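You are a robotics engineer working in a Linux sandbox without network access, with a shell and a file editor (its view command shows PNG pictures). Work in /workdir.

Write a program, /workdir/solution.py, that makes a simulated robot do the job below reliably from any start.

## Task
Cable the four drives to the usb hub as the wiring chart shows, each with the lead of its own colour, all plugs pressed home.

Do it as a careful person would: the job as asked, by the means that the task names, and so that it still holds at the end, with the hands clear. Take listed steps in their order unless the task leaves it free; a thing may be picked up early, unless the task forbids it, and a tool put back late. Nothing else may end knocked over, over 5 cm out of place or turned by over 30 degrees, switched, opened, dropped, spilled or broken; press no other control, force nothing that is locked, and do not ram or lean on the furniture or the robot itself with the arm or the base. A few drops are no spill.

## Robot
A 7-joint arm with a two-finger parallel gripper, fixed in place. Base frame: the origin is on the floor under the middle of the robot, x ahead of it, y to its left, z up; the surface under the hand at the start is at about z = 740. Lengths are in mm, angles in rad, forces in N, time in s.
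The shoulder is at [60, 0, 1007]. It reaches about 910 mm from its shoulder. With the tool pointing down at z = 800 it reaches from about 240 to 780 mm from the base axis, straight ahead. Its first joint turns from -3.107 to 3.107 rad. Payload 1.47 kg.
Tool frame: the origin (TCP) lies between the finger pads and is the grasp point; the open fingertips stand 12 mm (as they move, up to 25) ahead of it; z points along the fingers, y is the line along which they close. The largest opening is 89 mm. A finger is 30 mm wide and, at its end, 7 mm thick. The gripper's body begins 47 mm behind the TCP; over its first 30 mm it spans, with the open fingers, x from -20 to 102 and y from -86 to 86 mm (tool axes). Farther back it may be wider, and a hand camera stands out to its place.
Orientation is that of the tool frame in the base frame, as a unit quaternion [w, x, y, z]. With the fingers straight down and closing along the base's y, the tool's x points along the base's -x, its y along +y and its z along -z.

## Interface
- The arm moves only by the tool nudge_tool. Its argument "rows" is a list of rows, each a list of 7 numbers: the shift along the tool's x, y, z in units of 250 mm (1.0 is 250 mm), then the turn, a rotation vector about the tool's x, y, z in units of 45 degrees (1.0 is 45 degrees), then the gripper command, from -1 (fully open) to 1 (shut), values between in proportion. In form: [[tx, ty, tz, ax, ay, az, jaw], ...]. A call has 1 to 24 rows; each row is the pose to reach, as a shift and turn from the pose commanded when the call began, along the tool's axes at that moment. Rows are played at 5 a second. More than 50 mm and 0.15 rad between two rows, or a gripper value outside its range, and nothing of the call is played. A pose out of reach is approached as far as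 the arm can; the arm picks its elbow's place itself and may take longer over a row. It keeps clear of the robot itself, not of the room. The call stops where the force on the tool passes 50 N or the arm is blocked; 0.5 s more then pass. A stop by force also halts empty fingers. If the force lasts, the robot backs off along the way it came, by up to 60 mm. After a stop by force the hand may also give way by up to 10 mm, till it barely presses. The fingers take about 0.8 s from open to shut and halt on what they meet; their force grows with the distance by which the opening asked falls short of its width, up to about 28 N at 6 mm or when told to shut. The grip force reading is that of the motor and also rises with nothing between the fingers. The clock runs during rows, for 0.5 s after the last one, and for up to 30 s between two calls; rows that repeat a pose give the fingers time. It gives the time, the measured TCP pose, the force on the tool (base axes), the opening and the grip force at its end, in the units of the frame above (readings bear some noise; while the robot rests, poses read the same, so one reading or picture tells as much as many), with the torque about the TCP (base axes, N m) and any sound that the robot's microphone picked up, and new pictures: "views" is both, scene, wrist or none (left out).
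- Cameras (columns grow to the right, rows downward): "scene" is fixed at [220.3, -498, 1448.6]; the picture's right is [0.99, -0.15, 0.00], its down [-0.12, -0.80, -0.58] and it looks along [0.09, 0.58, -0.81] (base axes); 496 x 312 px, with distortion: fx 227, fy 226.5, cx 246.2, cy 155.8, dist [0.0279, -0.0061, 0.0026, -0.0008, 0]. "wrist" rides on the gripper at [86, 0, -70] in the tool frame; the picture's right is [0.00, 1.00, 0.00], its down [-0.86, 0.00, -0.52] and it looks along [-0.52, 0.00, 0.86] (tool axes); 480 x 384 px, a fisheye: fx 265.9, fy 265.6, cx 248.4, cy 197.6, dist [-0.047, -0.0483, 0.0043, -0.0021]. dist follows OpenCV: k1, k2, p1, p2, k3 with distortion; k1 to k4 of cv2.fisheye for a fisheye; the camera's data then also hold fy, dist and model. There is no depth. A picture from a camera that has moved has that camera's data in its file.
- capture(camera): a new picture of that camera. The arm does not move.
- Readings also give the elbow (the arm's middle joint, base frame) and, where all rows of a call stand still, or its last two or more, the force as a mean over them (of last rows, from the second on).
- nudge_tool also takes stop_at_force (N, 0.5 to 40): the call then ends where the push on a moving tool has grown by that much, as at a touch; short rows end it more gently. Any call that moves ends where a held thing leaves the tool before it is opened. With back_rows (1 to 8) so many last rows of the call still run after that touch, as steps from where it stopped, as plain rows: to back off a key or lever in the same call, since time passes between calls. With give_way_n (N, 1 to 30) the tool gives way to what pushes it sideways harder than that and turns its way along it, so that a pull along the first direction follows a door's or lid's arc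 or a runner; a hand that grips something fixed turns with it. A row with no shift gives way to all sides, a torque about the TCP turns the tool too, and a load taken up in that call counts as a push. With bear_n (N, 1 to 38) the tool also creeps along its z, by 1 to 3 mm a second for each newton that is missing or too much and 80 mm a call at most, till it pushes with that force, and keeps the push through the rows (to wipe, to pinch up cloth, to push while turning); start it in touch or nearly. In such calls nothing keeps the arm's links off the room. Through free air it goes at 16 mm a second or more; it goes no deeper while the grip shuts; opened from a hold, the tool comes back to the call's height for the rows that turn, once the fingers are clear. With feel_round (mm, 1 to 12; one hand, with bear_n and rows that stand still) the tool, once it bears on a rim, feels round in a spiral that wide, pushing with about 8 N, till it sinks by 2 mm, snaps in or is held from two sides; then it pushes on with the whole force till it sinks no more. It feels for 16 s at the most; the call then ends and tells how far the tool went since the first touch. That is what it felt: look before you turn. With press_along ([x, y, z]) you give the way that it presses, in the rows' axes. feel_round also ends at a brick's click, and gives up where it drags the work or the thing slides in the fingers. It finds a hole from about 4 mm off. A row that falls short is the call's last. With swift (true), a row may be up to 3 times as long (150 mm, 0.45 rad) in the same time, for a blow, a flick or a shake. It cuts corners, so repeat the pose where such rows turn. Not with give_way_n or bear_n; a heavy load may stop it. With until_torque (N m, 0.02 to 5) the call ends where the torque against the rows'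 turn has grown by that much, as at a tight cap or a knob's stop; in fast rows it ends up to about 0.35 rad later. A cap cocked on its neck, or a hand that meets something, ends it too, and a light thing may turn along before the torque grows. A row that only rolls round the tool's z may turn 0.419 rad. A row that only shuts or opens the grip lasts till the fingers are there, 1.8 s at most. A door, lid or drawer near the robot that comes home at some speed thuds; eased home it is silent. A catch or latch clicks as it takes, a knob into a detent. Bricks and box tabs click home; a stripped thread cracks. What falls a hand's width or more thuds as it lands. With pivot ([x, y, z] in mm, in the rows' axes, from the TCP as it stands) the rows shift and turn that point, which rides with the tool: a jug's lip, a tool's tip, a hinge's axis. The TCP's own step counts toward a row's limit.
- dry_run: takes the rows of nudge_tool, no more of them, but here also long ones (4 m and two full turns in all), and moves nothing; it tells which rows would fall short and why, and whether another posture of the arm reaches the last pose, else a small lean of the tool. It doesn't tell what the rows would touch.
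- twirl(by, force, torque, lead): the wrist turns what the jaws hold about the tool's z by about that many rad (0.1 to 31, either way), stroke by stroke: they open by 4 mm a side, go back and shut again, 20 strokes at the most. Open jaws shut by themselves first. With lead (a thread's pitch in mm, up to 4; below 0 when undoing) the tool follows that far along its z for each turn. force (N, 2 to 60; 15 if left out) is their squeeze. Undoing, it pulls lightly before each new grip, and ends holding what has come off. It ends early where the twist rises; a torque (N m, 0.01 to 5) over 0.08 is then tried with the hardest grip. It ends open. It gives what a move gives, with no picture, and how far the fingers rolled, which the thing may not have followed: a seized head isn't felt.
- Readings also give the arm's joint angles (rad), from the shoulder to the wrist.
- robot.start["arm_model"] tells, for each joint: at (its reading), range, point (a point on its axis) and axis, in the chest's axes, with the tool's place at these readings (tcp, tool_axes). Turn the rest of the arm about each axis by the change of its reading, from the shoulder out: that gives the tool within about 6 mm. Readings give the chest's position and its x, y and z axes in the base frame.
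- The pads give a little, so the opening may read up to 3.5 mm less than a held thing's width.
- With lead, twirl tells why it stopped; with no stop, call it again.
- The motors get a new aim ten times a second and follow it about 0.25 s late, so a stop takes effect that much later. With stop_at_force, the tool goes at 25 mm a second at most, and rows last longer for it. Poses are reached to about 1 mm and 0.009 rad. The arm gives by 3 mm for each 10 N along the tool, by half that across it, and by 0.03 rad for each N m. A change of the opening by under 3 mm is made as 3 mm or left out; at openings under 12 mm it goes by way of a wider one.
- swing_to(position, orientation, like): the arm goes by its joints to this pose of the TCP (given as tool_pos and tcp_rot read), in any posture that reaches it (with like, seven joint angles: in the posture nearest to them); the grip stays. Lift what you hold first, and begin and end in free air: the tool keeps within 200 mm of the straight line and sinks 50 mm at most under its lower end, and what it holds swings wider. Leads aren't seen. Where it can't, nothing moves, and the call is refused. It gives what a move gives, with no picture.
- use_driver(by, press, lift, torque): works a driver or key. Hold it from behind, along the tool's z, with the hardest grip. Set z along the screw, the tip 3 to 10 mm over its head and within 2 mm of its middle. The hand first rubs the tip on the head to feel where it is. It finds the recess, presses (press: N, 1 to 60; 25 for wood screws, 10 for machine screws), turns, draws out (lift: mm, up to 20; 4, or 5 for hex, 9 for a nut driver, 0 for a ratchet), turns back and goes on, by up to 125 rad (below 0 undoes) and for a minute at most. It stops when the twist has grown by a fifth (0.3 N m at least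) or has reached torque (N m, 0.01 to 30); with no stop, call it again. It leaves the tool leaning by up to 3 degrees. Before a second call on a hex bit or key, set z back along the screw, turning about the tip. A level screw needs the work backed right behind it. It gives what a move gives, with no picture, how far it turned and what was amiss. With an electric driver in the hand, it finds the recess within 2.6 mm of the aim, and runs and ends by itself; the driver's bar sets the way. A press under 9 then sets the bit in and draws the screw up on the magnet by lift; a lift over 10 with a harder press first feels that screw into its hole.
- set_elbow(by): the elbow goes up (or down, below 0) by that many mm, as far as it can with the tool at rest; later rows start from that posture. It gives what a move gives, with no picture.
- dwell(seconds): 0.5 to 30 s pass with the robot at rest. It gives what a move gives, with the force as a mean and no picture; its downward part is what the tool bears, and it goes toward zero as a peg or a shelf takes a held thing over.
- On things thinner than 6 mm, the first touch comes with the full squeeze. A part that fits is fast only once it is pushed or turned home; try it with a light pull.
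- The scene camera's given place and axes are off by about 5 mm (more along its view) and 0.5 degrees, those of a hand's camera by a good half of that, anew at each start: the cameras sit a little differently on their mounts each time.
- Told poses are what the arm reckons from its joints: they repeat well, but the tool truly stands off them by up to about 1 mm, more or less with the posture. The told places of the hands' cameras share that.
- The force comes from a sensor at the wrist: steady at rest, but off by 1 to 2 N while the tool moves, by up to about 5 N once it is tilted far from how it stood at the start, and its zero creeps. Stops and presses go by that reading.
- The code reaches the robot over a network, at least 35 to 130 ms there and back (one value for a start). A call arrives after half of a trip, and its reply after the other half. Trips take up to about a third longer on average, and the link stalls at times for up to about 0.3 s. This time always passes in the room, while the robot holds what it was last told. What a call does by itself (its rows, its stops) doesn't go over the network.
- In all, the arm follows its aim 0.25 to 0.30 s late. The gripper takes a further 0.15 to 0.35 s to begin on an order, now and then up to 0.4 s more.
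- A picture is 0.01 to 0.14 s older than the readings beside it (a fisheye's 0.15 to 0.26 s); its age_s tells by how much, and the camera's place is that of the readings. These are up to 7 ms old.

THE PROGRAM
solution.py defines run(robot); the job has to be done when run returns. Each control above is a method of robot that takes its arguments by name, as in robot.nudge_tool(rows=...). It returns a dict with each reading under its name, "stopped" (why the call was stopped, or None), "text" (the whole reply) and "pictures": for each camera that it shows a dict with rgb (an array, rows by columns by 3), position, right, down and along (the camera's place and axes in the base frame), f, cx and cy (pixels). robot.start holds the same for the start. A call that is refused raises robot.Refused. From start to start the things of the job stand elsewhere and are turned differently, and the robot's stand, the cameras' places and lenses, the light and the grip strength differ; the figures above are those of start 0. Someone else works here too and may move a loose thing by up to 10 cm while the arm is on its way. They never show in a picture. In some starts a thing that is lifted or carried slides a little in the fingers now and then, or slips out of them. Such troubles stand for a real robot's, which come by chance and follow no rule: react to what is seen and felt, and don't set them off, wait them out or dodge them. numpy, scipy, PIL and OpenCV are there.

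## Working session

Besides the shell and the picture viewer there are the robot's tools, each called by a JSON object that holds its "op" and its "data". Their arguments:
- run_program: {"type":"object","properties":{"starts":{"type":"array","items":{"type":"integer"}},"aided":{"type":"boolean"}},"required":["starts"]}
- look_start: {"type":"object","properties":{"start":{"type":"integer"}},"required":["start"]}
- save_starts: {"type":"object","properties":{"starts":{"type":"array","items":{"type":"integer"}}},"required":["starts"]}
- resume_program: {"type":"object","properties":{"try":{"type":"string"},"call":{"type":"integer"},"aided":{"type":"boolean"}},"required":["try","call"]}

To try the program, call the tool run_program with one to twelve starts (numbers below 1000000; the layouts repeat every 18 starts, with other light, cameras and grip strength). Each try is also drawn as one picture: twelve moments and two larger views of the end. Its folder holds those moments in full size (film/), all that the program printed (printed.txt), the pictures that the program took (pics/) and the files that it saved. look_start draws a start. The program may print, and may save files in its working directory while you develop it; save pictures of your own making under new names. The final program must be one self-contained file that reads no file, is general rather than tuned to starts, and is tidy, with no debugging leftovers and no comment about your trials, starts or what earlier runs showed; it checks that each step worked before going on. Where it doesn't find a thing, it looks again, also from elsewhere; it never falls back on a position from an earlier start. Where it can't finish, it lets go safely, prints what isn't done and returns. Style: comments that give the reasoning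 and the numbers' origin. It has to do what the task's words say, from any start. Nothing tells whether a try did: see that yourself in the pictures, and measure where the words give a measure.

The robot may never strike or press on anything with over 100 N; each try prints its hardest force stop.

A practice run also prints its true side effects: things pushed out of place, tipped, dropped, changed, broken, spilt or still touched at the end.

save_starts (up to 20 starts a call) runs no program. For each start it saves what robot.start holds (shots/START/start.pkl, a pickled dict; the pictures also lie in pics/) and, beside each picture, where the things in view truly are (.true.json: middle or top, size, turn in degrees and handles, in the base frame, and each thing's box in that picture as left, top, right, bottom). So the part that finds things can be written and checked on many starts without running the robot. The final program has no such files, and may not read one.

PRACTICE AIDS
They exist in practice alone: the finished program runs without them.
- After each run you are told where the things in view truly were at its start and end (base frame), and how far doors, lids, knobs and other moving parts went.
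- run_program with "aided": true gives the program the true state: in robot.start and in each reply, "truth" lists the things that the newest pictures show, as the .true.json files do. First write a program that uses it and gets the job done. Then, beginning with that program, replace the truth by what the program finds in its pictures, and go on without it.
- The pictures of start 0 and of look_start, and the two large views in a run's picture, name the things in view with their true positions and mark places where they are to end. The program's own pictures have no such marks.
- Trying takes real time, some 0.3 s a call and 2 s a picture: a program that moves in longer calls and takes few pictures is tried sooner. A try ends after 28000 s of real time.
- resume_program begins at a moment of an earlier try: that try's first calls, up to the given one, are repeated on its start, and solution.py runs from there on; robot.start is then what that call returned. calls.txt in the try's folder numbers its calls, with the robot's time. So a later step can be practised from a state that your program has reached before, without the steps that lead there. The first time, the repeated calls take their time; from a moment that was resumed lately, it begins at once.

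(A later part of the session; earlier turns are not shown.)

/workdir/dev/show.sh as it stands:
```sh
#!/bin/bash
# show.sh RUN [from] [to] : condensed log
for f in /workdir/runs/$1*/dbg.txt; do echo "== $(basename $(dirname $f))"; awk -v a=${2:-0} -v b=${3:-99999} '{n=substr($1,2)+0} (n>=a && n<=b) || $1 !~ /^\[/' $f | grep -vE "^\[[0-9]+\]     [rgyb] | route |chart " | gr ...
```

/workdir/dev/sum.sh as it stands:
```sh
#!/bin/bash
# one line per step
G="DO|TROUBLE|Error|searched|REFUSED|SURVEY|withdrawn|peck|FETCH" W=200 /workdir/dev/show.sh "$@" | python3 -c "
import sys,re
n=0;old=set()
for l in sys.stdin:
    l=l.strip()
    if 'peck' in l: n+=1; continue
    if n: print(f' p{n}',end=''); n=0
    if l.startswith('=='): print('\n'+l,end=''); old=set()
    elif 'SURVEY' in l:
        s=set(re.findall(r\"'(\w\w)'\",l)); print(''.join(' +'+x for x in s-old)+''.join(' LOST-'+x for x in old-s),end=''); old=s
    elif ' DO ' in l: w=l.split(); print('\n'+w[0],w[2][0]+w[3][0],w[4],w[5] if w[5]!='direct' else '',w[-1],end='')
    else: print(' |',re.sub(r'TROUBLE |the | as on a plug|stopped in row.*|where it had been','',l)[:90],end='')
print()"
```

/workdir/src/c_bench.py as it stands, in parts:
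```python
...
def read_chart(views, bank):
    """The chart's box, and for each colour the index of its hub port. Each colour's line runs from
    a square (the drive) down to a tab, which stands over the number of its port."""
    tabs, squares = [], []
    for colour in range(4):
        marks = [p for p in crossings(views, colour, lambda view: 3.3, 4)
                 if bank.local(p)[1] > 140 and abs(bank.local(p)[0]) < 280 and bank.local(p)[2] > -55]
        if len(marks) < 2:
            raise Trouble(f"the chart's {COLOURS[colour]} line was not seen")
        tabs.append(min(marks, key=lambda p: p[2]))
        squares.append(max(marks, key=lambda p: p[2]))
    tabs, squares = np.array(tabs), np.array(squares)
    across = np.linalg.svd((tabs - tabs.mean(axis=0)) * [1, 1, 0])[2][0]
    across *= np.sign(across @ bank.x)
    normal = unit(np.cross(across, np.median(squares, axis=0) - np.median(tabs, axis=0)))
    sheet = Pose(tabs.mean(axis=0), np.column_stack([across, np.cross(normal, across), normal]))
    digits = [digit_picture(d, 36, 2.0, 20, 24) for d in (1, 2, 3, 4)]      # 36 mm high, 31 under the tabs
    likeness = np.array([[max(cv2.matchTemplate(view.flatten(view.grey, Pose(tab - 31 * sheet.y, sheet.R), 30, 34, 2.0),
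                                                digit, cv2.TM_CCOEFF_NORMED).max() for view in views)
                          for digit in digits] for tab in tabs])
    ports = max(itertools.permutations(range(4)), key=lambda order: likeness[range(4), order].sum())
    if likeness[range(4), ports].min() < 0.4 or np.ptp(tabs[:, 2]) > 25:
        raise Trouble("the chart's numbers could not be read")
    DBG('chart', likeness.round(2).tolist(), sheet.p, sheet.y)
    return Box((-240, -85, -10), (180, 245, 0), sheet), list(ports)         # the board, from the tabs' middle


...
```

{"op": "run_program", "data": {"starts": [7,11,16,6,0,1,4,5,9,10], "aided": true}}

```text
start 7: the program ran to its end; ended at 1800 s after 1222 calls; force stops 0; side effects: none; picture: runs/022_start7/film.png
truly, at the start (base frame, mm): red usb lead middle [447.0, -150.0, 743.0]; red usb plug middle [311.0, -82.0, 744.0], turned -108.0 degrees; red usb plug middle [596.0, -174.0, 744.0], turned -95.0 degrees; yellow usb lead middle [436.0, 247.0, 743.0]; yellow usb plug middle [280.0, 242.0, 744.0], turned -93.0 degrees; yellow usb plug middle [590.0, 228.0, 744.0], turned -93.0 degrees; green usb lead middle [419.0, 150.0, 744.0]; green usb plug middle [277.0, 108.0, 744.0], turned -69.0 degrees; blue usb lead middle [450.0, -138.0, 744.0]; blue usb plug middle [295.0, -131.0, 744.0], turned -88.0 degrees; blue usb plug middle [605.0, -121.0, 744.0], turned -89.0 degrees; brown card box left front ear middle [349.0, -327.0, 741.0], turned to -0.0 degrees (shut 90.0, open 0.0); power pack middle [520.0, -250.0, 753.0], turned 4.0 degrees; brown card box left side middle [447.0, -327.0, 741.0], turned to 0.0 degrees (shut 90.0, open 0.0); usb hub middle [379.0,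 48.0, 764.0], turned -93.0 degrees; brown card box left back ear middle [542.0, -327.0, 741.0], turned to 0.0 degrees (shut 90.0, open 0.0)
truly, at the end (base frame, mm): red usb lead middle [405.0, 81.0, 856.0]; red usb plug middle [351.0, 44.0, 802.0], turned 171.0 degrees; red usb plug middle [419.0, 72.0, 759.0], turned 2.0 degrees; yellow usb lead middle [439.0, 71.0, 871.0]; yellow usb plug middle [364.0, 128.0, 802.0], turned 172.0 degrees; yellow usb plug middle [478.0, 59.0, 846.0], turned 177.0 degrees; green usb lead middle [415.0, 76.0, 846.0]; green usb plug middle [431.0, 143.0, 763.0], turned -172.0 degrees; green usb plug middle [345.0, 4.0, 802.0], turned 170.0 degrees; blue usb lead middle [399.0, 16.0, 843.0]; blue usb plug middle [358.0, 86.0, 801.0], turned 173.0 degrees; blue usb plug middle [476.0, -25.0, 843.0], turned 178.0 degrees; usb hub middle [358.0, 65.0, 764.0], turned -99.0 degrees; drive bank middle [511.0, 37.0, 785.0], turned -92.0 degrees; wiring chart middle [758.0, 85.0, 873.0], turned -92.0 degrees
truly, parts that move: brown card box left front ear turns from 90 (shut) to 0 (open) degrees: -0 at the start, -0 to -0 on the way, -0 at the end; brown card box left side turns from 90 (shut) to 0 (open) degrees: 0 at the start, 0 to 0 on the way, 0 at the end; brown card box left back ear turns from 90 (shut) to 0 (open) degrees: 0 at the start, 0 to 0 on the way, 0 at the end; door lever turns from 0 (shut) to 40 (open) degrees: -0 at the start, -0 to -0 on the way, -0 at the end; brown card box left lid wing turns from 90 (shut) to 0 (open) degrees: 0 at the start, 0 to 0 on the way, 0 at the end; brown card box inner wall turns from 90 (shut) to 0 (open) degrees: 0 at the start, 0 to 0 on the way, 0 at the end; brown card box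 wall top turns from 90 (shut) to 0 (open) degrees: -0 at the start, -0 to -0 on the way, -0 at the end; brown card box front wall turns from 90 (shut) to 0 (open) degrees: -0 at the start, -0 to -0 on the way, -0 at the end
Trying again: the green plug was not where it had been seen.
Trying again: the green plug was not where it had been seen.
Trying again: the green plug was not where it had been seen.
Trying again: the green lead cannot be taken.
Trying again: the green plug was not where it had been seen.
Trying again: something held the hand back.
Trying again: the green lead cannot be taken.
Trying again: the green plug was not where it had been seen.
Trying again: the fingers are 17 mm apart, not 16 mm as on a plug.
Trying again: the green plug did not go home.
Trying again: the green plug did not go home.
Trying again: the lead could not be lifted.
Trying again: the green plug was not where it had been seen.
Trying again: the hand met something.
Not done: red lead to the bank, green lead to the bank.
real 2907 cpu 238

start 11: the program ran to its end; ended at 1742 s after 1194 calls; force stops 0; side effects: none; picture: runs/022_start11/film.png
truly, at the start (base frame, mm): red usb lead middle [497.0, 43.0, 743.0]; red usb plug middle [341.0, 25.0, 744.0], turned -78.0 degrees; red usb plug middle [644.0, 89.0, 744.0], turned -78.0 degrees; yellow usb lead middle [484.0, 291.0, 744.0]; yellow usb plug middle [339.0, 348.0, 744.0], turned -115.0 degrees; yellow usb plug middle [619.0, 215.0, 744.0], turned -110.0 degrees; green usb lead middle [480.0, 302.0, 743.0]; green usb plug middle [327.0, 286.0, 744.0], turned -97.0 degrees; green usb plug middle [634.0, 295.0, 744.0], turned -91.0 degrees; blue usb lead middle [483.0, -43.0, 743.0]; blue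 usb plug middle [330.0, -22.0, 744.0], turned -93.0 degrees; blue usb plug middle [639.0, -39.0, 744.0], turned -93.0 degrees; drive bank middle [502.0, 141.0, 785.0], turned -89.0 degrees; usb hub middle [372.0, 159.0, 764.0], turned -92.0 degrees; wiring chart middle [792.0, 196.0, 873.0], turned -89.0 degrees; power pack middle [520.0, -150.0, 753.0], turned 4.0 degrees
truly, at the end (base frame, mm): red usb lead middle [430.0, 231.0, 824.0]; red usb plug middle [372.0, 262.0, 751.0], turned -104.0 degrees; red usb plug middle [437.0, 187.0, 844.0], turned -165.0 degrees; yellow usb lead middle [412.0, 190.0, 852.0]; yellow usb plug middle [448.0, 146.0, 843.0], turned -165.0 degrees; yellow usb plug middle [356.0, 168.0, 801.0], turned 10.0 degrees; green usb lead middle [411.0, 133.0, 859.0]; green usb plug middle [417.0, 220.0, 823.0], turned 153.0 degrees; green usb plug middle [378.0, 45.0, 802.0], turned -170.0 degrees; blue usb lead middle [400.0, 56.0, 830.0]; blue usb plug middle [363.0, 127.0, 801.0], turned -170.0 degrees; blue usb plug middle [469.0, 64.0, 843.0], turned 13.0 degrees; usb hub middle [371.0, 107.0, 764.0], turned -80.0 degrees; drive bank middle [484.0, 134.0, 785.0], turned -75.0 degrees; power pack middle [520.0, -150.0, 753.0], turned 4.0 degrees; brown card box left front ear middle [349.0, -227.0, 741.0], turned to -0.0 degrees (shut 90.0, open 0.0)
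truly, parts that move: brown card box left side turns from 90 (shut) to 0 (open) degrees: 0 at the start, 0 to 0 on the way, 0 at the end; brown card box left front ear turns from 90 (shut) to 0 (open) degrees: -0 at the start, -0 to -0 on the way, -0 at the end; door lever turns from 0 (shut) to 40 (open) degrees: -0 at the start, -0 to -0 on the way, -0 at the end; brown card box left back ear turns from 90 (shut) to 0 (open) degrees: 0 at the start, 0 to 0 on the way, 0 at the end; brown card box left lid wing turns from 90 (shut) to 0 (open) degrees: 0 at the start, 0 to 0 on the way, 0 at the end; brown card box front wall turns from 90 (shut) to 0 (open) degrees: -0 at the start, -0 to -0 on the way, -0 at the end
Trying again: the green plug did not go home.
Trying again: the hand met something.
Trying again: the fingers are 9 mm apart, not 16 mm as on a plug.
Trying again: the hand met something.
Trying again: the fingers are 18 mm apart, not 16 mm as on a plug.
Trying again: the fingers are 3 mm apart, not 6 mm as on a plug.
Trying again: the hand met something.
Trying again: something held the hand back.
Trying again: the fingers are 9 mm apart, not 16 mm as on a plug.
Trying again: a move ended early (the held thing left the tool; the commanded pose is now the measured one).
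Not done: red lead to the hub, green lead to the bank.
real 2513 cpu 270

start 16: the program ran to its end; ended at 1649 s after 1105 calls; force stops 0; side effects: none; picture: runs/022_start16/film.png
truly, at the start (base frame, mm): red usb lead middle [470.0, 30.0, 743.0]; red usb plug middle [315.0, 21.0, 744.0], turned -82.0 degrees; red usb plug middle [622.0, 65.0, 744.0], turned -82.0 degrees; yellow usb lead middle [453.0, 349.0, 743.0]; yellow usb plug middle [299.0, 327.0, 744.0], turned -89.0 degrees; yellow usb plug middle [607.0, 340.0, 744.0], turned -94.0 degrees; green usb lead middle [441.0, 350.0, 744.0]; green usb plug middle [289.0, 370.0, 744.0], turned -98.0 degrees; green usb plug middle [585.0, 296.0, 744.0], turned -104.0 degrees; blue usb lead middle [444.0, -56.0, 743.0]; blue usb plug middle [289.0, -44.0, 744.0], turned -90.0 degrees; blue usb plug middle [599.0, -42.0, 744.0], turned -90.0 degrees; drive bank middle [509.0, 152.0, 785.0], turned -97.0 degrees; usb hub middle [374.0, 157.0, 764.0], turned -92.0 degrees; wiring chart middle [784.0, 165.0, 873.0], turned -83.0 degrees
truly, at the end (base frame, mm): red usb lead middle [417.0, 187.0, 896.0]; red usb plug middle [485.0, 218.0, 843.0], turned 175.0 degrees; red usb plug middle [370.0, 136.0, 801.0], turned 177.0 degrees; yellow usb lead middle [438.0, 234.0, 875.0]; yellow usb plug middle [372.0, 220.0, 801.0], turned -180.0 degrees; yellow usb plug middle [480.0, 177.0, 843.0], turned 174.0 degrees; green usb lead middle [434.0, 99.0, 896.0]; green usb plug middle [475.0, 135.0, 843.0], turned 172.0 degrees; green usb plug middle [368.0, 94.0, 801.0], turned 177.0 degrees; blue usb lead middle [418.0, 104.0, 867.0]; blue usb plug middle [371.0, 178.0, 801.0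], turned -3.0 degrees; blue usb plug middle [469.0, 93.0, 843.0], turned -9.0 degrees; power pack middle [520.0, -150.0, 753.0], turned 4.0 degrees; brown card box left front ear middle [349.0, -227.0, 741.0], turned to -0.0 degrees (shut 90.0, open 0.0); brown card box left side middle [447.0, -227.0, 741.0], turned to 0.0 degrees (shut 90.0, open 0.0); brown card box left back ear middle [542.0, -227.0, 741.0], turned to 0.0 degrees (shut 90.0, open 0.0)
truly, parts that move: brown card box left front ear turns from 90 (shut) to 0 (open) degrees: -0 at the start, -0 to -0 on the way, -0 at the end; brown card box left side turns from 90 (shut) to 0 (open) degrees: 0 at the start, 0 to 0 on the way, 0 at the end; brown card box left back ear turns from 90 (shut) to 0 (open) degrees: 0 at the start, 0 to 0 on the way, 0 at the end; brown card box left lid wing turns from 90 (shut) to 0 (open) degrees: 0 at the start, 0 to 0 on the way, 0 at the end; brown card box front wall turns from 90 (shut) to 0 (open) degrees: -0 at the start, -0 to -0 on the way, -0 at the end
Trying again: the hand met something.
Trying again: the red plug did not go home.
Trying again: the fingers are 18 mm apart, not 16 mm as on a plug.
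Trying again: the fingers are 17 mm apart, not 6 mm as on a plug.
Trying again: the lead could not be lifted.
All eight plugs are home.
real 2423 cpu 226

start 6: the program ran to its end; ended at 1514 s after 1088 calls; force stops 1, the hardest at 50 N; side effects: none; picture: runs/022_start6/film.png
truly, at the start (base frame, mm): red usb lead middle [393.0, 371.0, 743.0]; red usb plug middle [266.0, 281.0, 744.0], turned -50.0 degrees; red usb plug middle [504.0, 480.0, 744.0], turned -50.0 degrees; yellow usb lead middle [167.0, 633.0, 743.0]; yellow usb plug middle [55.0, 525.0, 744.0], turned -51.0 degrees; yellow usb plug middle [294.0, 722.0, 744.0], turned -50.0 degrees; green usb lead middle [222.0, 533.0, 743.0]; green usb plug middle [137.0, 403.0, 744.0], turned -38.0 degrees; green usb plug middle [326.0, 648.0, 744.0], turned -38.0 degrees; blue usb lead middle [499.0, 338.0, 743.0]; blue usb plug middle [404.0, 216.0, 744.0], turned -33.0 degrees; blue usb plug middle [574.0, 475.0, 744.0], turned -33.0 degrees; brown card box left front ear middle [514.0, 122.0, 741.0], turned to -0.0 degrees (shut 90.0, open 0.0); brown card box inner wall middle [564.0, 5.0, 741.0], turned to 0.0 degrees (shut 90.0, open 0.0); brown card box wall top middle [581.0, 22.0, 741.0], turned to -0.0 degrees (shut 90.0, open 0.0); brown card box left side middle [583.0, 191.0, 741.0], turned to 0.0 degrees (shut 90.0, open 0.0)
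truly, at the end (base frame, mm): red usb lead middle [288.0, 459.0, 902.0]; red usb plug middle [299.0, 525.0, 843.0], turned -132.0 degrees; red usb plug middle [283.0, 398.0, 801.0], turned 42.0 degrees; yellow usb lead middle [268.0, 524.0, 855.0]; yellow usb plug middle [229.0, 464.0, 803.0], turned -139.0 degrees; yellow usb plug middle [330.0, 496.0, 843.0], turned -134.0 degrees; green usb lead middle [374.0, 406.0, 860.0]; green usb plug middle [359.0, 467.0, 843.0], turned -135.0 degrees; green usb plug middle [311.0, 367.0, 801.0], turned -141.0 degrees; blue usb lead middle [347.0, 414.0, 846.0]; blue usb plug middle [256.0, 431.0, 802.0], turned 39.0 degrees; blue usb plug middle [390.0, 439.0, 843.0], turned 45.0 degrees; usb hub middle [272.0, 417.0, 764.0], turned -49.0 degrees; door lever middle [-307.0, 573.0, 1021.0], turned to -0.0 degrees (shut 0.0, open 40.0); drive bank middle [366.0, 505.0, 785.0], turned -43.0 degrees
truly, parts that move: brown card box left front ear turns from 90 (shut) to 0 (open) degrees: -0 at the start, -0 to -0 on the way, -0 at the end; brown card box inner wall turns from 90 (shut) to 0 (open) degrees: 0 at the start, 0 to 0 on the way, 0 at the end; brown card box wall top turns from 90 (shut) to 0 (open) degrees: -0 at the start, -0 to -0 on the way, -0 at the end; brown card box left side turns from 90 (shut) to 0 (open) degrees: 0 at the start, 0 to 0 on the way, 0 at the end; door lever turns from 0 (shut) to 40 (open) degrees: -0 at the start, -0 to -0 on the way, -0 at the end; brown card box left back ear turns from 90 (shut) to 0 (open) degrees: 0 at the start, 0 to 0 on the way, 0 at the end; brown card box left lid wing turns from 90 (shut) to 0 (open) degrees: 0 at the start, 0 to 0 on the way, 0 at the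 end
Trying again: the fingers are 3 mm apart, not 6 mm as on a plug.
Trying again: the yellow plug did not go home.
Trying again: the yellow plug did not go home.
Trying again: the green plug did not go home.
All eight plugs are home.
real 2803 cpu 166

start 0: the program ran to its end; ended at 1661 s after 1108 calls; force stops 0; side effects: none; picture: runs/022_start0/film.png
truly, at the start (base frame, mm): red usb lead middle [381.0, -289.0, 743.0]; red usb plug middle [270.0, -180.0, 744.0], turned -130.0 degrees; red usb plug middle [509.0, -378.0, 744.0], turned -130.0 degrees; yellow usb lead middle [614.0, -19.0, 743.0]; yellow usb plug middle [524.0, 108.0, 744.0], turned -149.0 degrees; yellow usb plug middle [682.0, -159.0, 744.0], turned -149.0 degrees; green usb lead middle [555.0, -93.0, 743.0]; green usb plug middle [447.0, 18.0, 744.0], turned -141.0 degrees; green usb plug middle [644.0, -221.0, 744.0], turned -141.0 degrees; blue usb lead middle [322.0, -333.0, 743.0]; blue usb plug middle [206.0, -229.0, 744.0], turned -127.0 degrees; blue usb plug middle [453.0, -416.0, 744.0], turned -127.0 degrees; usb hub middle [405.0, -122.0, 764.0], turned -135.0 degrees; drive bank middle [480.0, -233.0, 785.0], turned -139.0 degrees
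truly, at the end (base frame, mm): red usb lead middle [442.0, -230.0, 874.0]; red usb plug middle [505.0, -167.0, 844.0], turned 131.0 degrees; red usb plug middle [387.0, -283.0, 762.0], turned 144.0 degrees; yellow usb lead middle [491.0, -135.0, 871.0]; yellow usb plug middle [420.0, -90.0, 802.0], turned 147.0 degrees; yellow usb plug middle [475.0, -195.0, 844.0], turned 132.0 degrees; green usb lead middle [300.0, -261.0, 786.0]; green usb plug middle [275.0, -309.0, 744.0], turned 134.0 degrees; green usb plug middle [349.0, -194.0, 802.0], turned 145.0 degrees; blue usb lead middle [382.0, -212.0, 864.0]; blue usb plug middle [396.0, -124.0, 801.0], turned -36.0 degrees; blue usb plug middle [412.0, -251.0, 843.0], turned -50.0 degrees; power pack middle [297.0, -439.0, 753.0], turned -41.0 degrees; drive bank middle [480.0, -233.0, 785.0], turned -139.0 degrees; usb hub middle [388.0, -144.0, 764.0], turned -124.0 degrees; brown card box left back ear middle [258.0, -509.0, 741.0], turned to 0.0 degrees (shut 90.0, open 0.0)
truly, parts that move: brown card box left front ear turns from 90 (shut) to 0 (open) degrees: -0 at the start, -0 to -0 on the way, -0 at the end; brown card box left side turns from 90 (shut) to 0 (open) degrees: 0 at the start, 0 to 0 on the way, 0 at the end; brown card box left back ear turns from 90 (shut) to 0 (open) degrees: 0 at the start, 0 to 0 on the way, 0 at the end; brown card box left lid wing turns from 90 (shut) to 0 (open) degrees: 0 at the start, 0 to 0 on the way, 0 at the end
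Trying again: the lead could not be lifted.
Trying again: the fingers are 0 mm apart, not 9 mm as on a plug.
Trying again: the fingers are 4 mm apart, not 9 mm as on a plug.
Trying again: the lead could not be lifted.
Trying again: the hand met something.
Trying again: the fingers are 3 mm apart, not 6 mm as on a plug.
Trying again: the lead could not be lifted.
Trying again: the fingers are 5 mm apart, not 6 mm as on a plug.
Not done: red lead to the hub, green lead to the bank.
real 2332 cpu 276

start 1: the program ran to its end; ended at 1294 s after 932 calls; force stops 0; side effects: none; picture: runs/022_start1/film.png
truly, at the start (base frame, mm): red usb lead middle [414.0, 427.0, 743.0]; red usb plug middle [297.0, 325.0, 744.0], turned -44.0 degrees; red usb plug middle [513.0, 546.0, 744.0], turned -44.0 degrees; yellow usb lead middle [169.0, 659.0, 743.0]; yellow usb plug middle [62.0, 546.0, 744.0], turned -48.0 degrees; yellow usb plug middle [293.0, 752.0, 744.0], turned -48.0 degrees; green usb lead middle [234.0, 591.0, 743.0]; green usb plug middle [162.0, 458.0, 744.0], turned -33.0 degrees; green usb plug middle [331.0, 717.0, 744.0], turned -33.0 degrees; blue usb lead middle [487.0, 380.0, 743.0]; blue usb plug middle [362.0, 288.0, 744.0], turned -49.0 degrees; blue usb plug middle [596.0, 491.0, 744.0], turned -49.0 degrees; door lever middle [-307.0, 644.0, 1021.0], turned to -0.0 degrees (shut 0.0, open 40.0); usb hub middle [268.0, 484.0, 764.0], turned -47.0 degrees
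truly, at the end (base frame, mm): red usb lead middle [330.0, 534.0, 854.0]; red usb plug middle [304.0, 597.0, 843.0], turned 44.0 degrees; yellow usb lead middle [275.0, 590.0, 856.0]; yellow usb plug middle [221.0, 528.0, 801.0], turned -135.0 degrees; yellow usb plug middle [333.0, 568.0, 843.0], turned -135.0 degrees; green usb lead middle [403.0, 622.0, 818.0]; green usb plug middle [362.0, 537.0, 843.0], turned -135.0 degrees; green usb plug middle [355.0, 726.0, 746.0], turned 54.0 degrees; blue usb lead middle [350.0, 480.0, 830.0]; blue usb plug middle [393.0, 508.0, 844.0], turned 44.0 degrees; drive bank middle [370.0, 575.0, 785.0], turned -45.0 degrees; power pack middle [580.0, 368.0, 753.0], turned 49.0 degrees; usb hub middle [268.0, 485.0, 764.0], turned -47.0 degrees; brown card box left side middle [583.0, 262.0, 741.0], turned to 0.0 degrees (shut 90.0, open 0.0); brown card box left back ear middle [650.0, 329.0, 741.0], turned to 0.0 degrees (shut 90.0, open 0.0); brown card box left front ear middle [514.0, 193.0, 741.0], turned to -0.0 degrees (shut 90.0, open 0.0)
truly, parts that move: door lever turns from 0 (shut) to 40 (open) degrees: -0 at the start, -0 to -0 on the way, -0 at the end; brown card box left front ear turns from 90 (shut) to 0 (open) degrees: -0 at the start, -0 to -0 on the way, -0 at the end; brown card box left back ear turns from 90 (shut) to 0 (open) degrees: 0 at the start, 0 to 0 on the way, 0 at the end; brown card box left side turns from 90 (shut) to 0 (open) degrees: 0 at the start, 0 to 0 on the way, 0 at the end; brown card box left lid wing turns from 90 (shut) to 0 (open) degrees: 0 at the start, 0 to 0 on the way, 0 at the end
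Trying again: the fingers are 0 mm apart, not 6 mm as on a plug.
Trying again: the green lead cannot be taken.
Trying again: the green lead cannot be taken.
Trying again: the green lead cannot be taken.
Trying again: the green lead cannot be taken.
Trying again: the green lead cannot be taken.
Trying again: the green lead cannot be taken.
Trying again: the green lead cannot be taken.
Trying again: the green lead cannot be taken.
Trying again: the green lead cannot be taken.
Trying again: the green lead cannot be taken.
Trying again: the green lead cannot be taken.
Trying again: the green lead cannot be taken.
Not done: green lead to the hub.
real 2108 cpu 272

start 4: the program ran to its end; ended at 1169 s after 841 calls; force stops 0; side effects: none; picture: runs/022_start4/film.png
truly, at the start (base frame, mm): red usb lead middle [438.0, -68.0, 743.0]; red usb plug middle [284.0, -46.0, 744.0], turned -94.0 degrees; red usb plug middle [594.0, -66.0, 744.0], turned -94.0 degrees; yellow usb lead middle [452.0, 276.0, 743.0]; yellow usb plug middle [302.0, 235.0, 744.0], turned -79.0 degrees; yellow usb plug middle [607.0, 292.0, 744.0], turned -79.0 degrees; green usb lead middle [430.0, 204.0, 743.0]; green usb plug middle [275.0, 198.0, 744.0], turned -92.0 degrees; green usb plug middle [585.0, 185.0, 744.0], turned -92.0 degrees; blue usb lead middle [510.0, -156.0, 743.0]; blue usb plug middle [357.0, -129.0, 744.0], turned -95.0 degrees; blue usb plug middle [665.0, -157.0, 744.0], turned -95.0 degrees; usb hub middle [375.0, 60.0, 764.0], turned -94.0 degrees; drive bank middle [510.0, 65.0, 785.0], turned -88.0 degrees
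truly, at the end (base frame, mm): red usb lead middle [443.0, 103.0, 853.0]; red usb plug middle [476.0, 127.0, 843.0], turned -178.0 degrees; red usb plug middle [370.0, 40.0, 801.0], turned -4.0 degrees; yellow usb lead middle [455.0, 137.0, 870.0]; yellow usb plug middle [376.0, 123.0, 801.0], turned 176.0 degrees; yellow usb plug middle [478.0, 86.0, 843.0], turned -179.0 degrees; green usb lead middle [431.0, 51.0, 881.0]; green usb plug middle [479.0, 43.0, 843.0], turned -176.0 degrees; green usb plug middle [367.0, -3.0, 801.0], turned 176.0 degrees; blue usb lead middle [419.0, 15.0, 869.0]; blue usb plug middle [373.0, 82.0, 802.0], turned -4.0 degrees; blue usb plug middle [480.0, 1.0, 843.0], turned 0.0 degrees; brown card box left front ear middle [349.0, -327.0, 741.0], turned to -0.0 degrees (shut 90.0, open 0.0); brown card box left side middle [447.0, -327.0, 741.0], turned to 0.0 degrees (shut 90.0, open 0.0); power pack middle [520.0, -250.0, 753.0], turned 4.0 degrees; brown card box left back ear middle [542.0, -327.0, 741.0], turned to 0.0 degrees (shut 90.0, open 0.0)
truly, parts that move: brown card box left front ear turns from 90 (shut) to 0 (open) degrees: -0 at the start, -0 to -0 on the way, -0 at the end; door lever turns from 0 (shut) to 40 (open) degrees: -0 at the start, -0 to -0 on the way, -0 at the end; brown card box left side turns from 90 (shut) to 0 (open) degrees: 0 at the start, 0 to 0 on the way, 0 at the end; brown card box left back ear turns from 90 (shut) to 0 (open) degrees: 0 at the start, 0 to 0 on the way, 0 at the end; brown card box left lid wing turns from 90 (shut) to 0 (open) degrees: 0 at the start, 0 to 0 on the way, 0 at the end
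Trying again: the fingers are 3 mm apart, not 6 mm as on a plug.
All eight plugs are home.
real 1640 cpu 138

start 5: the program ran to its end; ended at 1802 s after 1254 calls; force stops 2, the hardest at 231 N; side effects: none; picture: runs/022_start5/film.png
truly, at the start (base frame, mm): red usb lead middle [400.0, 281.0, 743.0]; red usb plug middle [279.0, 182.0, 744.0], turned -46.0 degrees; red usb plug middle [503.0, 397.0, 744.0], turned -46.0 degrees; yellow usb lead middle [158.0, 519.0, 743.0]; yellow usb plug middle [61.0, 397.0, 744.0], turned -43.0 degrees; yellow usb plug middle [272.0, 624.0, 744.0], turned -43.0 degrees; green usb lead middle [217.0, 469.0, 743.0]; green usb plug middle [123.0, 345.0, 744.0], turned -42.0 degrees; green usb plug middle [329.0, 577.0, 744.0], turned -42.0 degrees; blue usb lead middle [491.0, 257.0, 743.0]; blue usb plug middle [352.0, 186.0, 744.0], turned -58.0 degrees; blue usb plug middle [616.0, 349.0, 744.0], turned -58.0 degrees; usb hub middle [265.0, 341.0, 764.0], turned -49.0 degrees; drive bank middle [369.0, 439.0, 785.0], turned -44.0 degrees
truly, at the end (base frame, mm): red usb lead middle [295.0, 345.0, 864.0]; red usb plug middle [302.0, 458.0, 844.0], turned -134.0 degrees; red usb plug middle [257.0, 263.0, 762.0], turned -172.0 degrees; yellow usb lead middle [272.0, 451.0, 864.0]; yellow usb plug middle [221.0, 387.0, 801.0], turned -137.0 degrees; yellow usb plug middle [332.0, 431.0, 843.0], turned -135.0 degrees; green usb lead middle [430.0, 420.0, 843.0]; green usb plug middle [363.0, 402.0, 844.0], turned -134.0 degrees; green usb plug middle [439.0, 496.0, 748.0], turned 31.0 degrees; blue usb lead middle [322.0, 335.0, 872.0]; blue usb plug middle [248.0, 355.0, 801.0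], turned -138.0 degrees; blue usb plug middle [392.0, 372.0, 843.0], turned 44.0 degrees; brown card box left front ear middle [514.0, 51.0, 741.0], turned to -0.0 degrees (shut 90.0, open 0.0); brown card box left side middle [583.0, 121.0, 741.0], turned to 0.0 degrees (shut 90.0, open 0.0); power pack middle [580.0, 226.0, 753.0], turned 49.0 degrees; brown card box inner wall middle [564.0, -65.0, 741.0], turned to 0.0 degrees (shut 90.0, open 0.0)
truly, parts that move: brown card box left front ear turns from 90 (shut) to 0 (open) degrees: -0 at the start, -0 to -0 on the way, -0 at the end; brown card box left back ear turns from 90 (shut) to 0 (open) degrees: 0 at the start, 0 to 0 on the way, 0 at the end; brown card box left side turns from 90 (shut) to 0 (open) degrees: 0 at the start, 0 to 0 on the way, 0 at the end; brown card box left lid wing turns from 90 (shut) to 0 (open) degrees: 0 at the start, 0 to 0 on the way, 0 at the end; brown card box wall top turns from 90 (shut) to 0 (open) degrees: -0 at the start, -0 to -0 on the way, -0 at the end; brown card box inner wall turns from 90 (shut) to 0 (open) degrees: 0 at the start, 0 to 0 on the way, 0 at the end
Trying again: the fingers are 0 mm apart, not 6 mm as on a plug.
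Trying again: the red plug did not go home.
Trying again: the fingers are 0 mm apart, not 6 mm as on a plug.
Trying again: the fingers are 3 mm apart, not 6 mm as on a plug.
Trying again: the red plug did not go home.
Trying again: the fingers are 0 mm apart, not 6 mm as on a plug.
Trying again: the lead could not be lifted.
Trying again: the lead could not be lifted.
Trying again: the lead could not be lifted.
Trying again: the green lead cannot be taken.
Trying again: the lead could not be lifted.
Trying again: the lead could not be lifted.
Trying again: the lead could not be lifted.
Trying again: the green lead cannot be taken.
Trying again: the lead could not be lifted.
Not done: red lead to the hub, green lead to the hub.
real 3162 cpu 231

start 9: the program ran to its end; ended at 1132 s after 852 calls; force stops 0; side effects: none; picture: runs/022_start9/film.png
truly, at the start (base frame, mm): red usb lead middle [379.0, 324.0, 743.0]; red usb plug middle [258.0, 226.0, 744.0], turned -46.0 degrees; red usb plug middle [482.0, 440.0, 744.0], turned -46.0 degrees; yellow usb lead middle [141.0, 593.0, 743.0]; yellow usb plug middle [63.0, 458.0, 744.0], turned -35.0 degrees; yellow usb plug middle [240.0, 713.0, 744.0], turned -35.0 degrees; green usb lead middle [194.0, 535.0, 743.0]; green usb plug middle [94.0, 416.0, 744.0], turned -45.0 degrees; green usb plug middle [312.0, 636.0, 744.0], turned -45.0 degrees; blue usb lead middle [424.0, 294.0, 743.0]; blue usb plug middle [295.0, 208.0, 744.0], turned -52.0 degrees; blue usb plug middle [538.0, 401.0, 744.0], turned -52.0 degrees; usb hub middle [215.0, 372.0, 764.0], turned -46.0 degrees; drive bank middle [315.0, 467.0, 785.0], turned -43.0 degrees
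truly, at the end (base frame, mm): red usb lead middle [225.0, 427.0, 840.0]; red usb plug middle [247.0, 486.0, 843.0], turned -133.0 degrees; red usb plug middle [226.0, 354.0, 801.0], turned 45.0 degrees; yellow usb lead middle [222.0, 475.0, 872.0]; yellow usb plug middle [168.0, 415.0, 801.0], turned -135.0 degrees; yellow usb plug middle [279.0, 459.0, 844.0], turned -133.0 degrees; green usb lead middle [303.0, 377.0, 895.0]; green usb plug middle [309.0, 429.0, 843.0], turned -133.0 degrees; green usb plug middle [255.0, 323.0, 801.0], turned -138.0 degrees; blue usb lead middle [277.0, 352.0, 850.0]; blue usb plug middle [197.0, 385.0, 801.0], turned -137.0 degrees; blue usb plug middle [339.0, 400.0, 843.0], turned 45.0 degrees; power pack middle [544.0, 262.0, 753.0], turned 49.0 degrees; brown card box left front ear middle [478.0, 87.0, 741.0], turned to -0.0 degrees (shut 90.0, open 0.0); brown card box left side middle [547.0, 156.0, 741.0], turned to 0.0 degrees (shut 90.0, open 0.0); usb hub middle [215.0, 372.0, 764.0], turned -46.0 degrees
truly, parts that move: brown card box left side turns from 90 (shut) to 0 (open) degrees: 0 at the start, 0 to 0 on the way, 0 at the end; brown card box left front ear turns from 90 (shut) to 0 (open) degrees: -0 at the start, -0 to -0 on the way, -0 at the end; door lever turns from 0 (shut) to 40 (open) degrees: -0 at the start, -0 to -0 on the way, -0 at the end; brown card box left back ear turns from 90 (shut) to 0 (open) degrees: 0 at the start, 0 to 0 on the way, 0 at the end; brown card box left lid wing turns from 90 (shut) to 0 (open) degrees: 0 at the start, 0 to 0 on the way, 0 at the end
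Trying again: the yellow plug did not go home.
All eight plugs are home.
real 1841 cpu 137

start 10: the program ran to its end; ended at 1771 s after 1284 calls; force stops 0; side effects: none; picture: runs/022_start10/film.png
truly, at the start (base frame, mm): red usb lead middle [355.0, 356.0, 743.0]; red usb plug middle [238.0, 253.0, 744.0], turned -44.0 degrees; red usb plug middle [452.0, 477.0, 744.0], turned -44.0 degrees; yellow usb lead middle [118.0, 633.0, 743.0]; yellow usb plug middle [34.0, 502.0, 744.0], turned -37.0 degrees; yellow usb plug middle [222.0, 749.0, 744.0], turned -37.0 degrees; green usb lead middle [196.0, 565.0, 743.0]; green usb plug middle [75.0, 467.0, 744.0], turned -56.0 degrees; green usb plug middle [331.0, 643.0, 744.0], turned -56.0 degrees; blue usb lead middle [422.0, 311.0, 743.0]; blue usb plug middle [321.0, 194.0, 744.0], turned -36.0 degrees; blue usb plug middle [504.0, 443.0, 744.0], turned -36.0 degrees; door lever middle [-377.0, 573.0, 1021.0], turned to -0.0 degrees (shut 0.0, open 40.0); usb hub middle [186.0, 393.0, 764.0], turned -55.0 degrees
truly, at the end (base frame, mm): red usb lead middle [201.0, 455.0, 894.0]; red usb plug middle [231.0, 503.0, 843.0], turned -135.0 degrees; red usb plug middle [186.0, 375.0, 801.0], turned -156.0 degrees; yellow usb lead middle [221.0, 503.0, 877.0]; yellow usb plug middle [153.0, 452.0, 802.0], turned -157.0 degrees; yellow usb plug middle [261.0, 473.0, 844.0], turned -138.0 degrees; green usb lead middle [209.0, 392.0, 869.0]; green usb plug middle [288.0, 442.0, 843.0], turned -138.0 degrees; green usb plug middle [202.0, 337.0, 801.0], turned -156.0 degrees; blue usb lead middle [255.0, 393.0, 874.0]; blue usb plug middle [170.0, 413.0, 801.0], turned 22.0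 degrees; blue usb plug middle [319.0, 412.0, 844.0], turned 45.0 degrees; brown card box left front ear middle [443.0, 122.0, 741.0], turned to -0.0 degrees (shut 90.0, open 0.0); power pack middle [509.0, 297.0, 753.0], turned 49.0 degrees; brown card box left side middle [512.0, 191.0, 741.0], turned to 0.0 degrees (shut 90.0, open 0.0); usb hub middle [181.0, 395.0, 764.0], turned -66.0 degrees
truly, parts that move: door lever turns from 0 (shut) to 40 (open) degrees: -0 at the start, -0 to -0 on the way, -0 at the end; brown card box left front ear turns from 90 (shut) to 0 (open) degrees: -0 at the start, -0 to -0 on the way, -0 at the end; brown card box left side turns from 90 (shut) to 0 (open) degrees: 0 at the start, 0 to 0 on the way, 0 at the end; brown card box left back ear turns from 90 (shut) to 0 (open) degrees: 0 at the start, 0 to 0 on the way, 0 at the end; brown card box left lid wing turns from 90 (shut) to 0 (open) degrees: 0 at the start, 0 to 0 on the way, 0 at the end
Trying again: the red plug did not go home.
Trying again: the fingers are 3 mm apart, not 6 mm as on a plug.
Trying again: the fingers are 0 mm apart, not 6 mm as on a plug.
Trying again: the fingers are 0 mm apart, not 6 mm as on a plug.
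Trying again: the fingers are 3 mm apart, not 6 mm as on a plug.
Trying again: the fingers are 4 mm apart, not 6 mm as on a plug.
Trying again: the fingers are 0 mm apart, not 6 mm as on a plug.
Trying again: the fingers are 3 mm apart, not 6 mm as on a plug.
Trying again: the red plug did not go home.
All eight plugs are home.
real 3118 cpu 267
```

```bash
cd /workdir && dev/sum.sh '022' | sed -E 's/fingers are/gap/; s/ mm apart, not/ vs/; s/ plug / /; s/was not  seen/unseen/; s/\| \[[0-9]+\] searched (hub|bank) \[ ?-?[01]\.[0-9]? +-?[01]\.[0-9]? +0\. \] [0-9]+//g; s/  +/ /g' | cut -c1-150
```

```text
== 022_start0
[64] bb N58/4a0 -1 p1 +bb
[125] bh N45/4a0 1 p1 +bh
[175] yb N58/4a0 1 p3 +yb
[250] yh N38/20a0 -1 p1 +yh
[296] gh B0/4a0 stage 0
[339] gh N52/4a0 1 p1 +gh
[416] rh B0/4a0 stage 0
[475] rb N58/4a0 -1 p3 +rb
[571] rF - fetch 0 | [571] FETCH red 7.9 [49.9 103.3 174.2] [-134.3 105.8 144. ] | [578] lead could not be lifted
[596] gF - fetch 0 | [596] FETCH green 8.2 [-16.8 -100.6 55.6] [195.4 1.7 102. ]
[628] gb B-20/4a0 stage 0
[678] gb B40/7a3 1 | [697] gap 0 vs 9 mm
[723] gb B30/7b3 stage 0 | [742] gap 4 vs 9 mm
[764] rF - fetch 0 | [764] FETCH red 7.4 [54.4 107.8 186. ] [-140.9 105.4 144. ] | [770] lead could not be lifted
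[791] gF - fetch 0 | [791] FETCH green 2.6 [192.7 98.5 26.7] [234.2 1.7 102. ]
[823] gb B15/7b3 stage 1 | [851] withdrawn: held down [0. 3.2 -2.2] [190.7 128.4 169.7] | [854] withdrawn: held down [-0.4 3.3 -0.9] [191.1 149. 134.7
[873] gb B0/4a0 stage 0
[932] gb B0/4a0 stage 0 | [942] hand met something
[965] rh N58/4a0 -1 | [988] gap 3 vs 6 mm
[1009] rF - fetch 0 | [1009] FETCH red 6.7 [27.3 90.8 195.8] [-157.4 108.1 144. ] | [1016] lead could not be lifted
[1037] gF - fetch 0 | [1037] FETCH green 3.4 [149.7 126.7 47.1] [201. 7.8 102. ]
[1070] gb N22/15a0 1 | [1085] gap 5 vs 6 mm
== 022_start1
[65] bb N58/4a0 -1 p1 +bb
[124] bh N45/4a0 1 p1 +bh
[185] yb N52/4a0 1 p1 +yb
[249] yh N38/20a0 -1 p9 +yh
[380] rh N0/4b0 1 p1 +rh
[442] rb B15/7a3 stage 1 
[483] rb N58/4a3 -1 | [502] gap 0 vs 6 mm
[527] rb B50/7a3 -1 p5 +rb
[622] gb B0/4a0 stage 0
[666] gb N52/4a0 -1 p1 +gb
[727] gF - fetch 0 | [727] green lead cannot be taken
[746] gF - fetch 0 | [746] green lead cannot be taken
[761] gF - fetch 0 | [761] green lead cannot be taken
[779] gF - fetch 0 | [779] green lead cannot be taken 
[796] gF - fetch 0 | [796] green lead cannot be taken
[811] gF - fetch 0 | [811] green lead cannot be taken
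[828] gF - fetch 0 | [828] green lead cannot be taken
[845] gF - fetch 0 | [845] green lead cannot be taken
[862] gF - fetch 0 | [862] green lead cannot be taken
[877] gF - fetch 0 | [877] green lead cannot be taken
[895] gF - fetch 0 | [895] green lead cannot be taken
[911] gF - fetch 0 | [911] green lead cannot be taken
== 022_start10
[62] bb N58/4a0 -1 p1 +bb
[118] bh N45/21a0 1 p1 +bh
[176] yb N58/4a0 1 p1 +yb
[237] yh N38/20a0 -1 p1 +yh
[290] rh B0/4a0 stage 0
[334] rb N58/4a0 -1 p1 | [375] withdrawn: held down [-0.5 -3.1 -2.8] [-96.2 104. 216.6] | [378] withdrawn: held down [-0.8 0.3 -0.9] [-40. 110.8 188.8
[418] rh N58/4a3 -1 p9 | [532] red did not go home
[554] gb B-20/4a0 stage 0
[597] gb N58/4a0 -1 p1 +gb
[653] gh N22/15a0 1 p1 +gh
[709] rF - fetch 0 | [709] FETCH red 6.9 [59.9 145.5 132. ] [-178. 100.4 144. ]
[737] rh N38/20a0 -1 | [756] gap 3 vs 6 mm
[777] rh N45/4a0 -1 | [793] gap 0 vs 6 mm
[815] rh N45/4a0 -1 | [834] gap 0 vs 6 mm
[855] rh N48/8a0 -1 | [879] gap 3 vs 6 mm
[902] rh N30/18b0 1 p2 | [953] gap 4 vs 6 mm fingers are 4 mm apart, not 6 mm
[975] rh N52/4a0 -1 | [995] gap 0 vs 6 mm
[1020] rF - fetch 0 | [1020] FETCH red 3.0 [-158.8 136.3 42.8] [-266. 100.1 144. ]
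[1053] rh N60/24a0 1 | [1072] gap 3 vs 6 mm
[1097] rh N58/4a1 1 p9 | [1207] red did not go home
[1228] rh N60/24a1 1 p1 | [1282] searched hub [-2. -8.7 0. ] 14 +rh
== 022_start11
[64] bb N52/4a0 -1 p1 +bb
[128] bh N22/15a0 -1 p1 +bh
[186] yb N52/4a0 -1 p1 +yb
[239] yh N30/18a0 -1 p1 +yh
[292] gh N0/4b0 1 p3 +gh
[367] gb N68/8a0 -1 p9 | [482] green did not go home
[504] gb N58/4a0 -1 | [513] hand met something
[535] gb B-20/4a0 stage 0 | [589] searched hub [4.1 6.1 0. ] 13
[589] gb B-40/4a0 stage 0 | [607] gap 9 vs 16 mm
[629] gb B0/4a0 stage 0 | [639] hand met something
[661] gb B-40/4b0 stage 0 | [679] gap 18 vs 16 mm
[703] rh B15/4a0 stage 0
[749] gb N52/4a0 -1 | [770] gap 3 vs 6 mm
[793] gF - fetch 0 | [793] FETCH green 2.8 [146.5 154.9 51.6] [236.1 1.1 102. ]
[824] rb N52/4a0 -1 p1 +rb
[881] rh B15/4a0 stage 0
[928] rh N48/8a0 -1 p1 +rh
[998] gb B-20/7a3 stage 1 | [1014] hand met something
[1036] gF - fetch 0 | [1036] FETCH green 90.1 [-31.4 31.4 99.1] [162.5 1.1 102. ] | [1045] something held hand back | [1066] searched hub [48.6 -10.9 
[1066] rF - fetch 0 | [1066] FETCH red 4.7 [-76.6 -15.2 123.4] [-212.5 85.7 144. ]
[1111] rh B15/4a0 stage 0 | [1131] gap 9 vs 16 mm
[1153] rh B0/7a3 stage 1 | [1171] a move ended early (held thing left tool; commanded pose is now measured one)
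== 022_start16
[64] bb N58/4a0 -1 p2 +bb
[133] bh N38/20a0 1 p1 +bh
[189] yb N52/4a0 1 p1 +yb
[250] yh N45/21a0 -1 p1 +yh
[305] gh N0/4b0 1 p1 +gh
[367] gb N45/21a0 -1 p1 +gb
[424] rh B0/4a0 stage 0
[467] rb N58/4a0 -1 p1 +rb
[525] rh B50/4a0 stage 0 | [536] hand met something
[557] rF - fetch 0 | [557] FETCH red 4.2 [65.3 141.7 127.6] [-221.9 109.9 144. ]
[588] rh N38/20a0 -1 p9 | [688] red did not go home
[711] rh B0/4a0 stage 0
[754] rh B0/4a0 stage 0
[794] rh B0/4a0 stage 0 | [811] gap 18 vs 16 mm
[834] rh B15/4a0 stage 0
[880] rh B15/4a0 stage 0
[923] rh N22/15b0 -1 | [948] gap 17 vs 6 mm
[972] rF - fetch 0 | [972] FETCH red 1.8 [-219.6 64.7 25.5] [-285.6 109.6 144. ]
[1007] rh N45/4a0 -1 | [1027] lead could not be lifted
[1053] rh N45/21a0 -1 p1 +rh
== 022_start4
[73] bb N58/4a0 -1 p1 +bb
[138] bh N38/20a0 1 p1 +bh
[192] yb N45/4a0 1 p3 +yb
[277] yh N38/20a0 -1 p1 +yh
[333] gb B30/4b0 stage 0
[379] gb N58/4a0 -1 p1 +gb
[441] gh N0/4b0 1 p1 +gh
[501] rb B15/4b0 stage 0
[550] rb N0/4b0 -1 p1 +rb
[609] rF - fetch 0 | [609] FETCH red 5.1 [49.7 148. 162.4] [-193.9 103.8 144. ]
[641] rh N48/8a0 -1 | [662] gap 3 vs 6 mm
[686] rh B0/4a0 stage 0
[730] rh B0/4b0 stage 0
[778] rh N45/4a0 -1 p1 +rh
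== 022_start5
[65] bb N58/4a0 -1 p1 +bb
[125] bh N58/4a0 1 | [143] gap 0 vs 6 mm
[164] bh N0/4b0 -1 p1 +bh
[223] yb N45/4a0 1 p1 +yb
[286] yh N30/18a0 -1 p1 +yh
[340] rb N0/4b0 -1 p1 +rb
[403] rh N58/4a0 1 p9 | [513] red did not go home
[534] rh N52/4a0 1 p7 | [623] gap 0 vs 6 mm
[648] rh N45/21a0 -1 | [667] gap 3 vs 6 mm
[688] gb B0/4a0 stage 0
[734] gb N58/4a0 -1 p1 +gb
[801] rh N58/4a2 -1 p9 | [915] red did not go home
[936] rh N52/4a2 -1 p3 | [987] gap 0 vs 6 mm
[1008] rF - fetch 0 | [1008] FETCH red 6.4 [10.7 27.5 161.6] [-160.7 111.9 144. ] | [1014] lead could not be lifted 
[1037] gF - fetch 0 | [1037] FETCH green 7.0 [74.8 217.9 89.8] [153.5 115.3 144. ] | [1044] lead could not be lifted
[1067] rF - fetch 0 | [1067] FETCH red 5.7 [12.7 34.5 167.7] [-161.9 111.6 144. ] | [1073] lead could not be lifted
[1096] gF - fetch 0 | [1096] green lead cannot be taken
[1116] rF - fetch 0 | [1116] FETCH red 5.7 [22.8 21.8 163.1] [-167.8 111.8 144. ] | [1122] lead could not be lifted
[1142] gF - fetch 0 | [1142] FETCH green 6.6 [64.2 177.9 147. ] [106.3 115.1 144. ] | [1149] lead could not be lifted
[1173] rF - fetch 0 | [1173] FETCH red 5.9 [22.4 29. 169.2] [-162.8 111.6 144. ] | [1179] lead could not be lifted
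[1201] gF - fetch 0 | [1201] green lead cannot be taken
[1221] rF - fetch 0 | [1221] FETCH red 6.9 [23.7 26.1 167.7] [-166. 111.6 144. ] | [1228] lead could not be lifted
== 022_start6
[61] bb N58/4a0 -1 p1 +bb
[119] bh N45/21a0 1 p1 +bh
[170] yb N52/4a0 1 p1 +yb
[232] yh N45/21a0 -1 | [257] gap 3 vs 6 mm fingers are 3 mm apart, not 6 mm
[281] yh N38/20a0 -1 p9 | [384] yellow did not go home
[407] yh N60/24a0 -1 p9 | [521] yellow did not go home
[543] yh N22/15a3 -1 p1 +yh
[600] gb B0/4a0 stage 0
[642] gb N58/4a0 -1 p1 +gb
[699] gF - fetch 0 | [699] FETCH green 7.0 [-24.8 219.1 95.3] [174.5 107.1 144. ]
[727] gh N0/4b0 1 p9 | [842] green did not go home
[864] gh N15/12a0 1 p1 +gh
[918] rb B0/4a0 stage 0
[963] rh N58/4a0 -1 p1 | [1007] withdrawn: held down [0.5 0.1 -1.5] [-38.4 1.2 185.9] | [1024] searched hub [-2.6 5.6 0. ] 16 +rh
[1024] rb N68/8a3 1 p1 +rb
== 022_start7
[71] bb N0/4a0 1 p1 +bb
[130] bh N0/4b0 -1 p1 +bh
[193] yb N52/4a0 1 p1 +yb
[256] yh N30/18a0 -1 p1 +yh
[309] rh N58/4a0 -1 p1 +rh
[366] rb N22/15a0 -1 p1 +rb
[424] gb B15/4b0 stage 0 | [437] green unseen
[458] gb B15/4b0 stage 0 | [474] green unseen
[495] gb B15/4b0 stage 0 | [511] green unseen
[531] gF - fetch 0 | [531] green lead cannot be taken
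[554] gb B15/4b0 stage 0 | [570] green unseen
[591] gh N0/4b0 1 | [599] something held hand back | [621] searched hub [-38.1 -19.7 0. ] 16
[621] gF - fetch 0 | [621] green lead cannot be taken
[643] gF - fetch 0 | [643] FETCH green 3.6 [-99.9 87.4 25.5] [-215. 90. 70.]
[675] gh N45/4a0 1 p1 +gh
[734] gb B30/4a0 stage 0 | [753] green unseen
[776] gb B50/4a0 stage 0 | [794] gap 17 vs 16 mm 
[817] gb N58/4a0 -1 p9 | [922] green did not go home
[948] gb N68/8a2 1 p9 | [1100] green did not go home
[1124] gF - fetch 0 | [1124] FETCH green 44.8 [29. 58.1 167.2] [149.2 -4.4 102. ] | [1132] lead could not be lifted | [1137] withdrawn: held down [0.2
[1159] gb N45/21a1 -1 | [1168] green unseen
[1193] rb N45/21b0 -1 | [1201] hand met something
== 022_start9
[64] bb N58/4a0 -1 p1 +bb
[120] bh N15/12b0 -1 p1 +bh
[176] yb N52/4a0 1 p3 +yb
[253] yh N22/15a0 -1 p9 | [365] yellow did not go home
[390] yh N30/18a0 -1 p1 +yh
[440] gh N0/4b0 1 p1 +gh
[500] gb N58/8a0 -1 p1 +gb
[549] rb N0/4b0 -1 p5 | [625] withdrawn: held down [-1.5 -2.6 -0.2] [-58.5 104.2 153.7] +rb
[648] rh B30/7b3 stage -1
[700] rh B0/7b3 stage -1
[745] rh B0/7b3 stage -1
[794] rh N58/8a3 -1 p1 +rh
```

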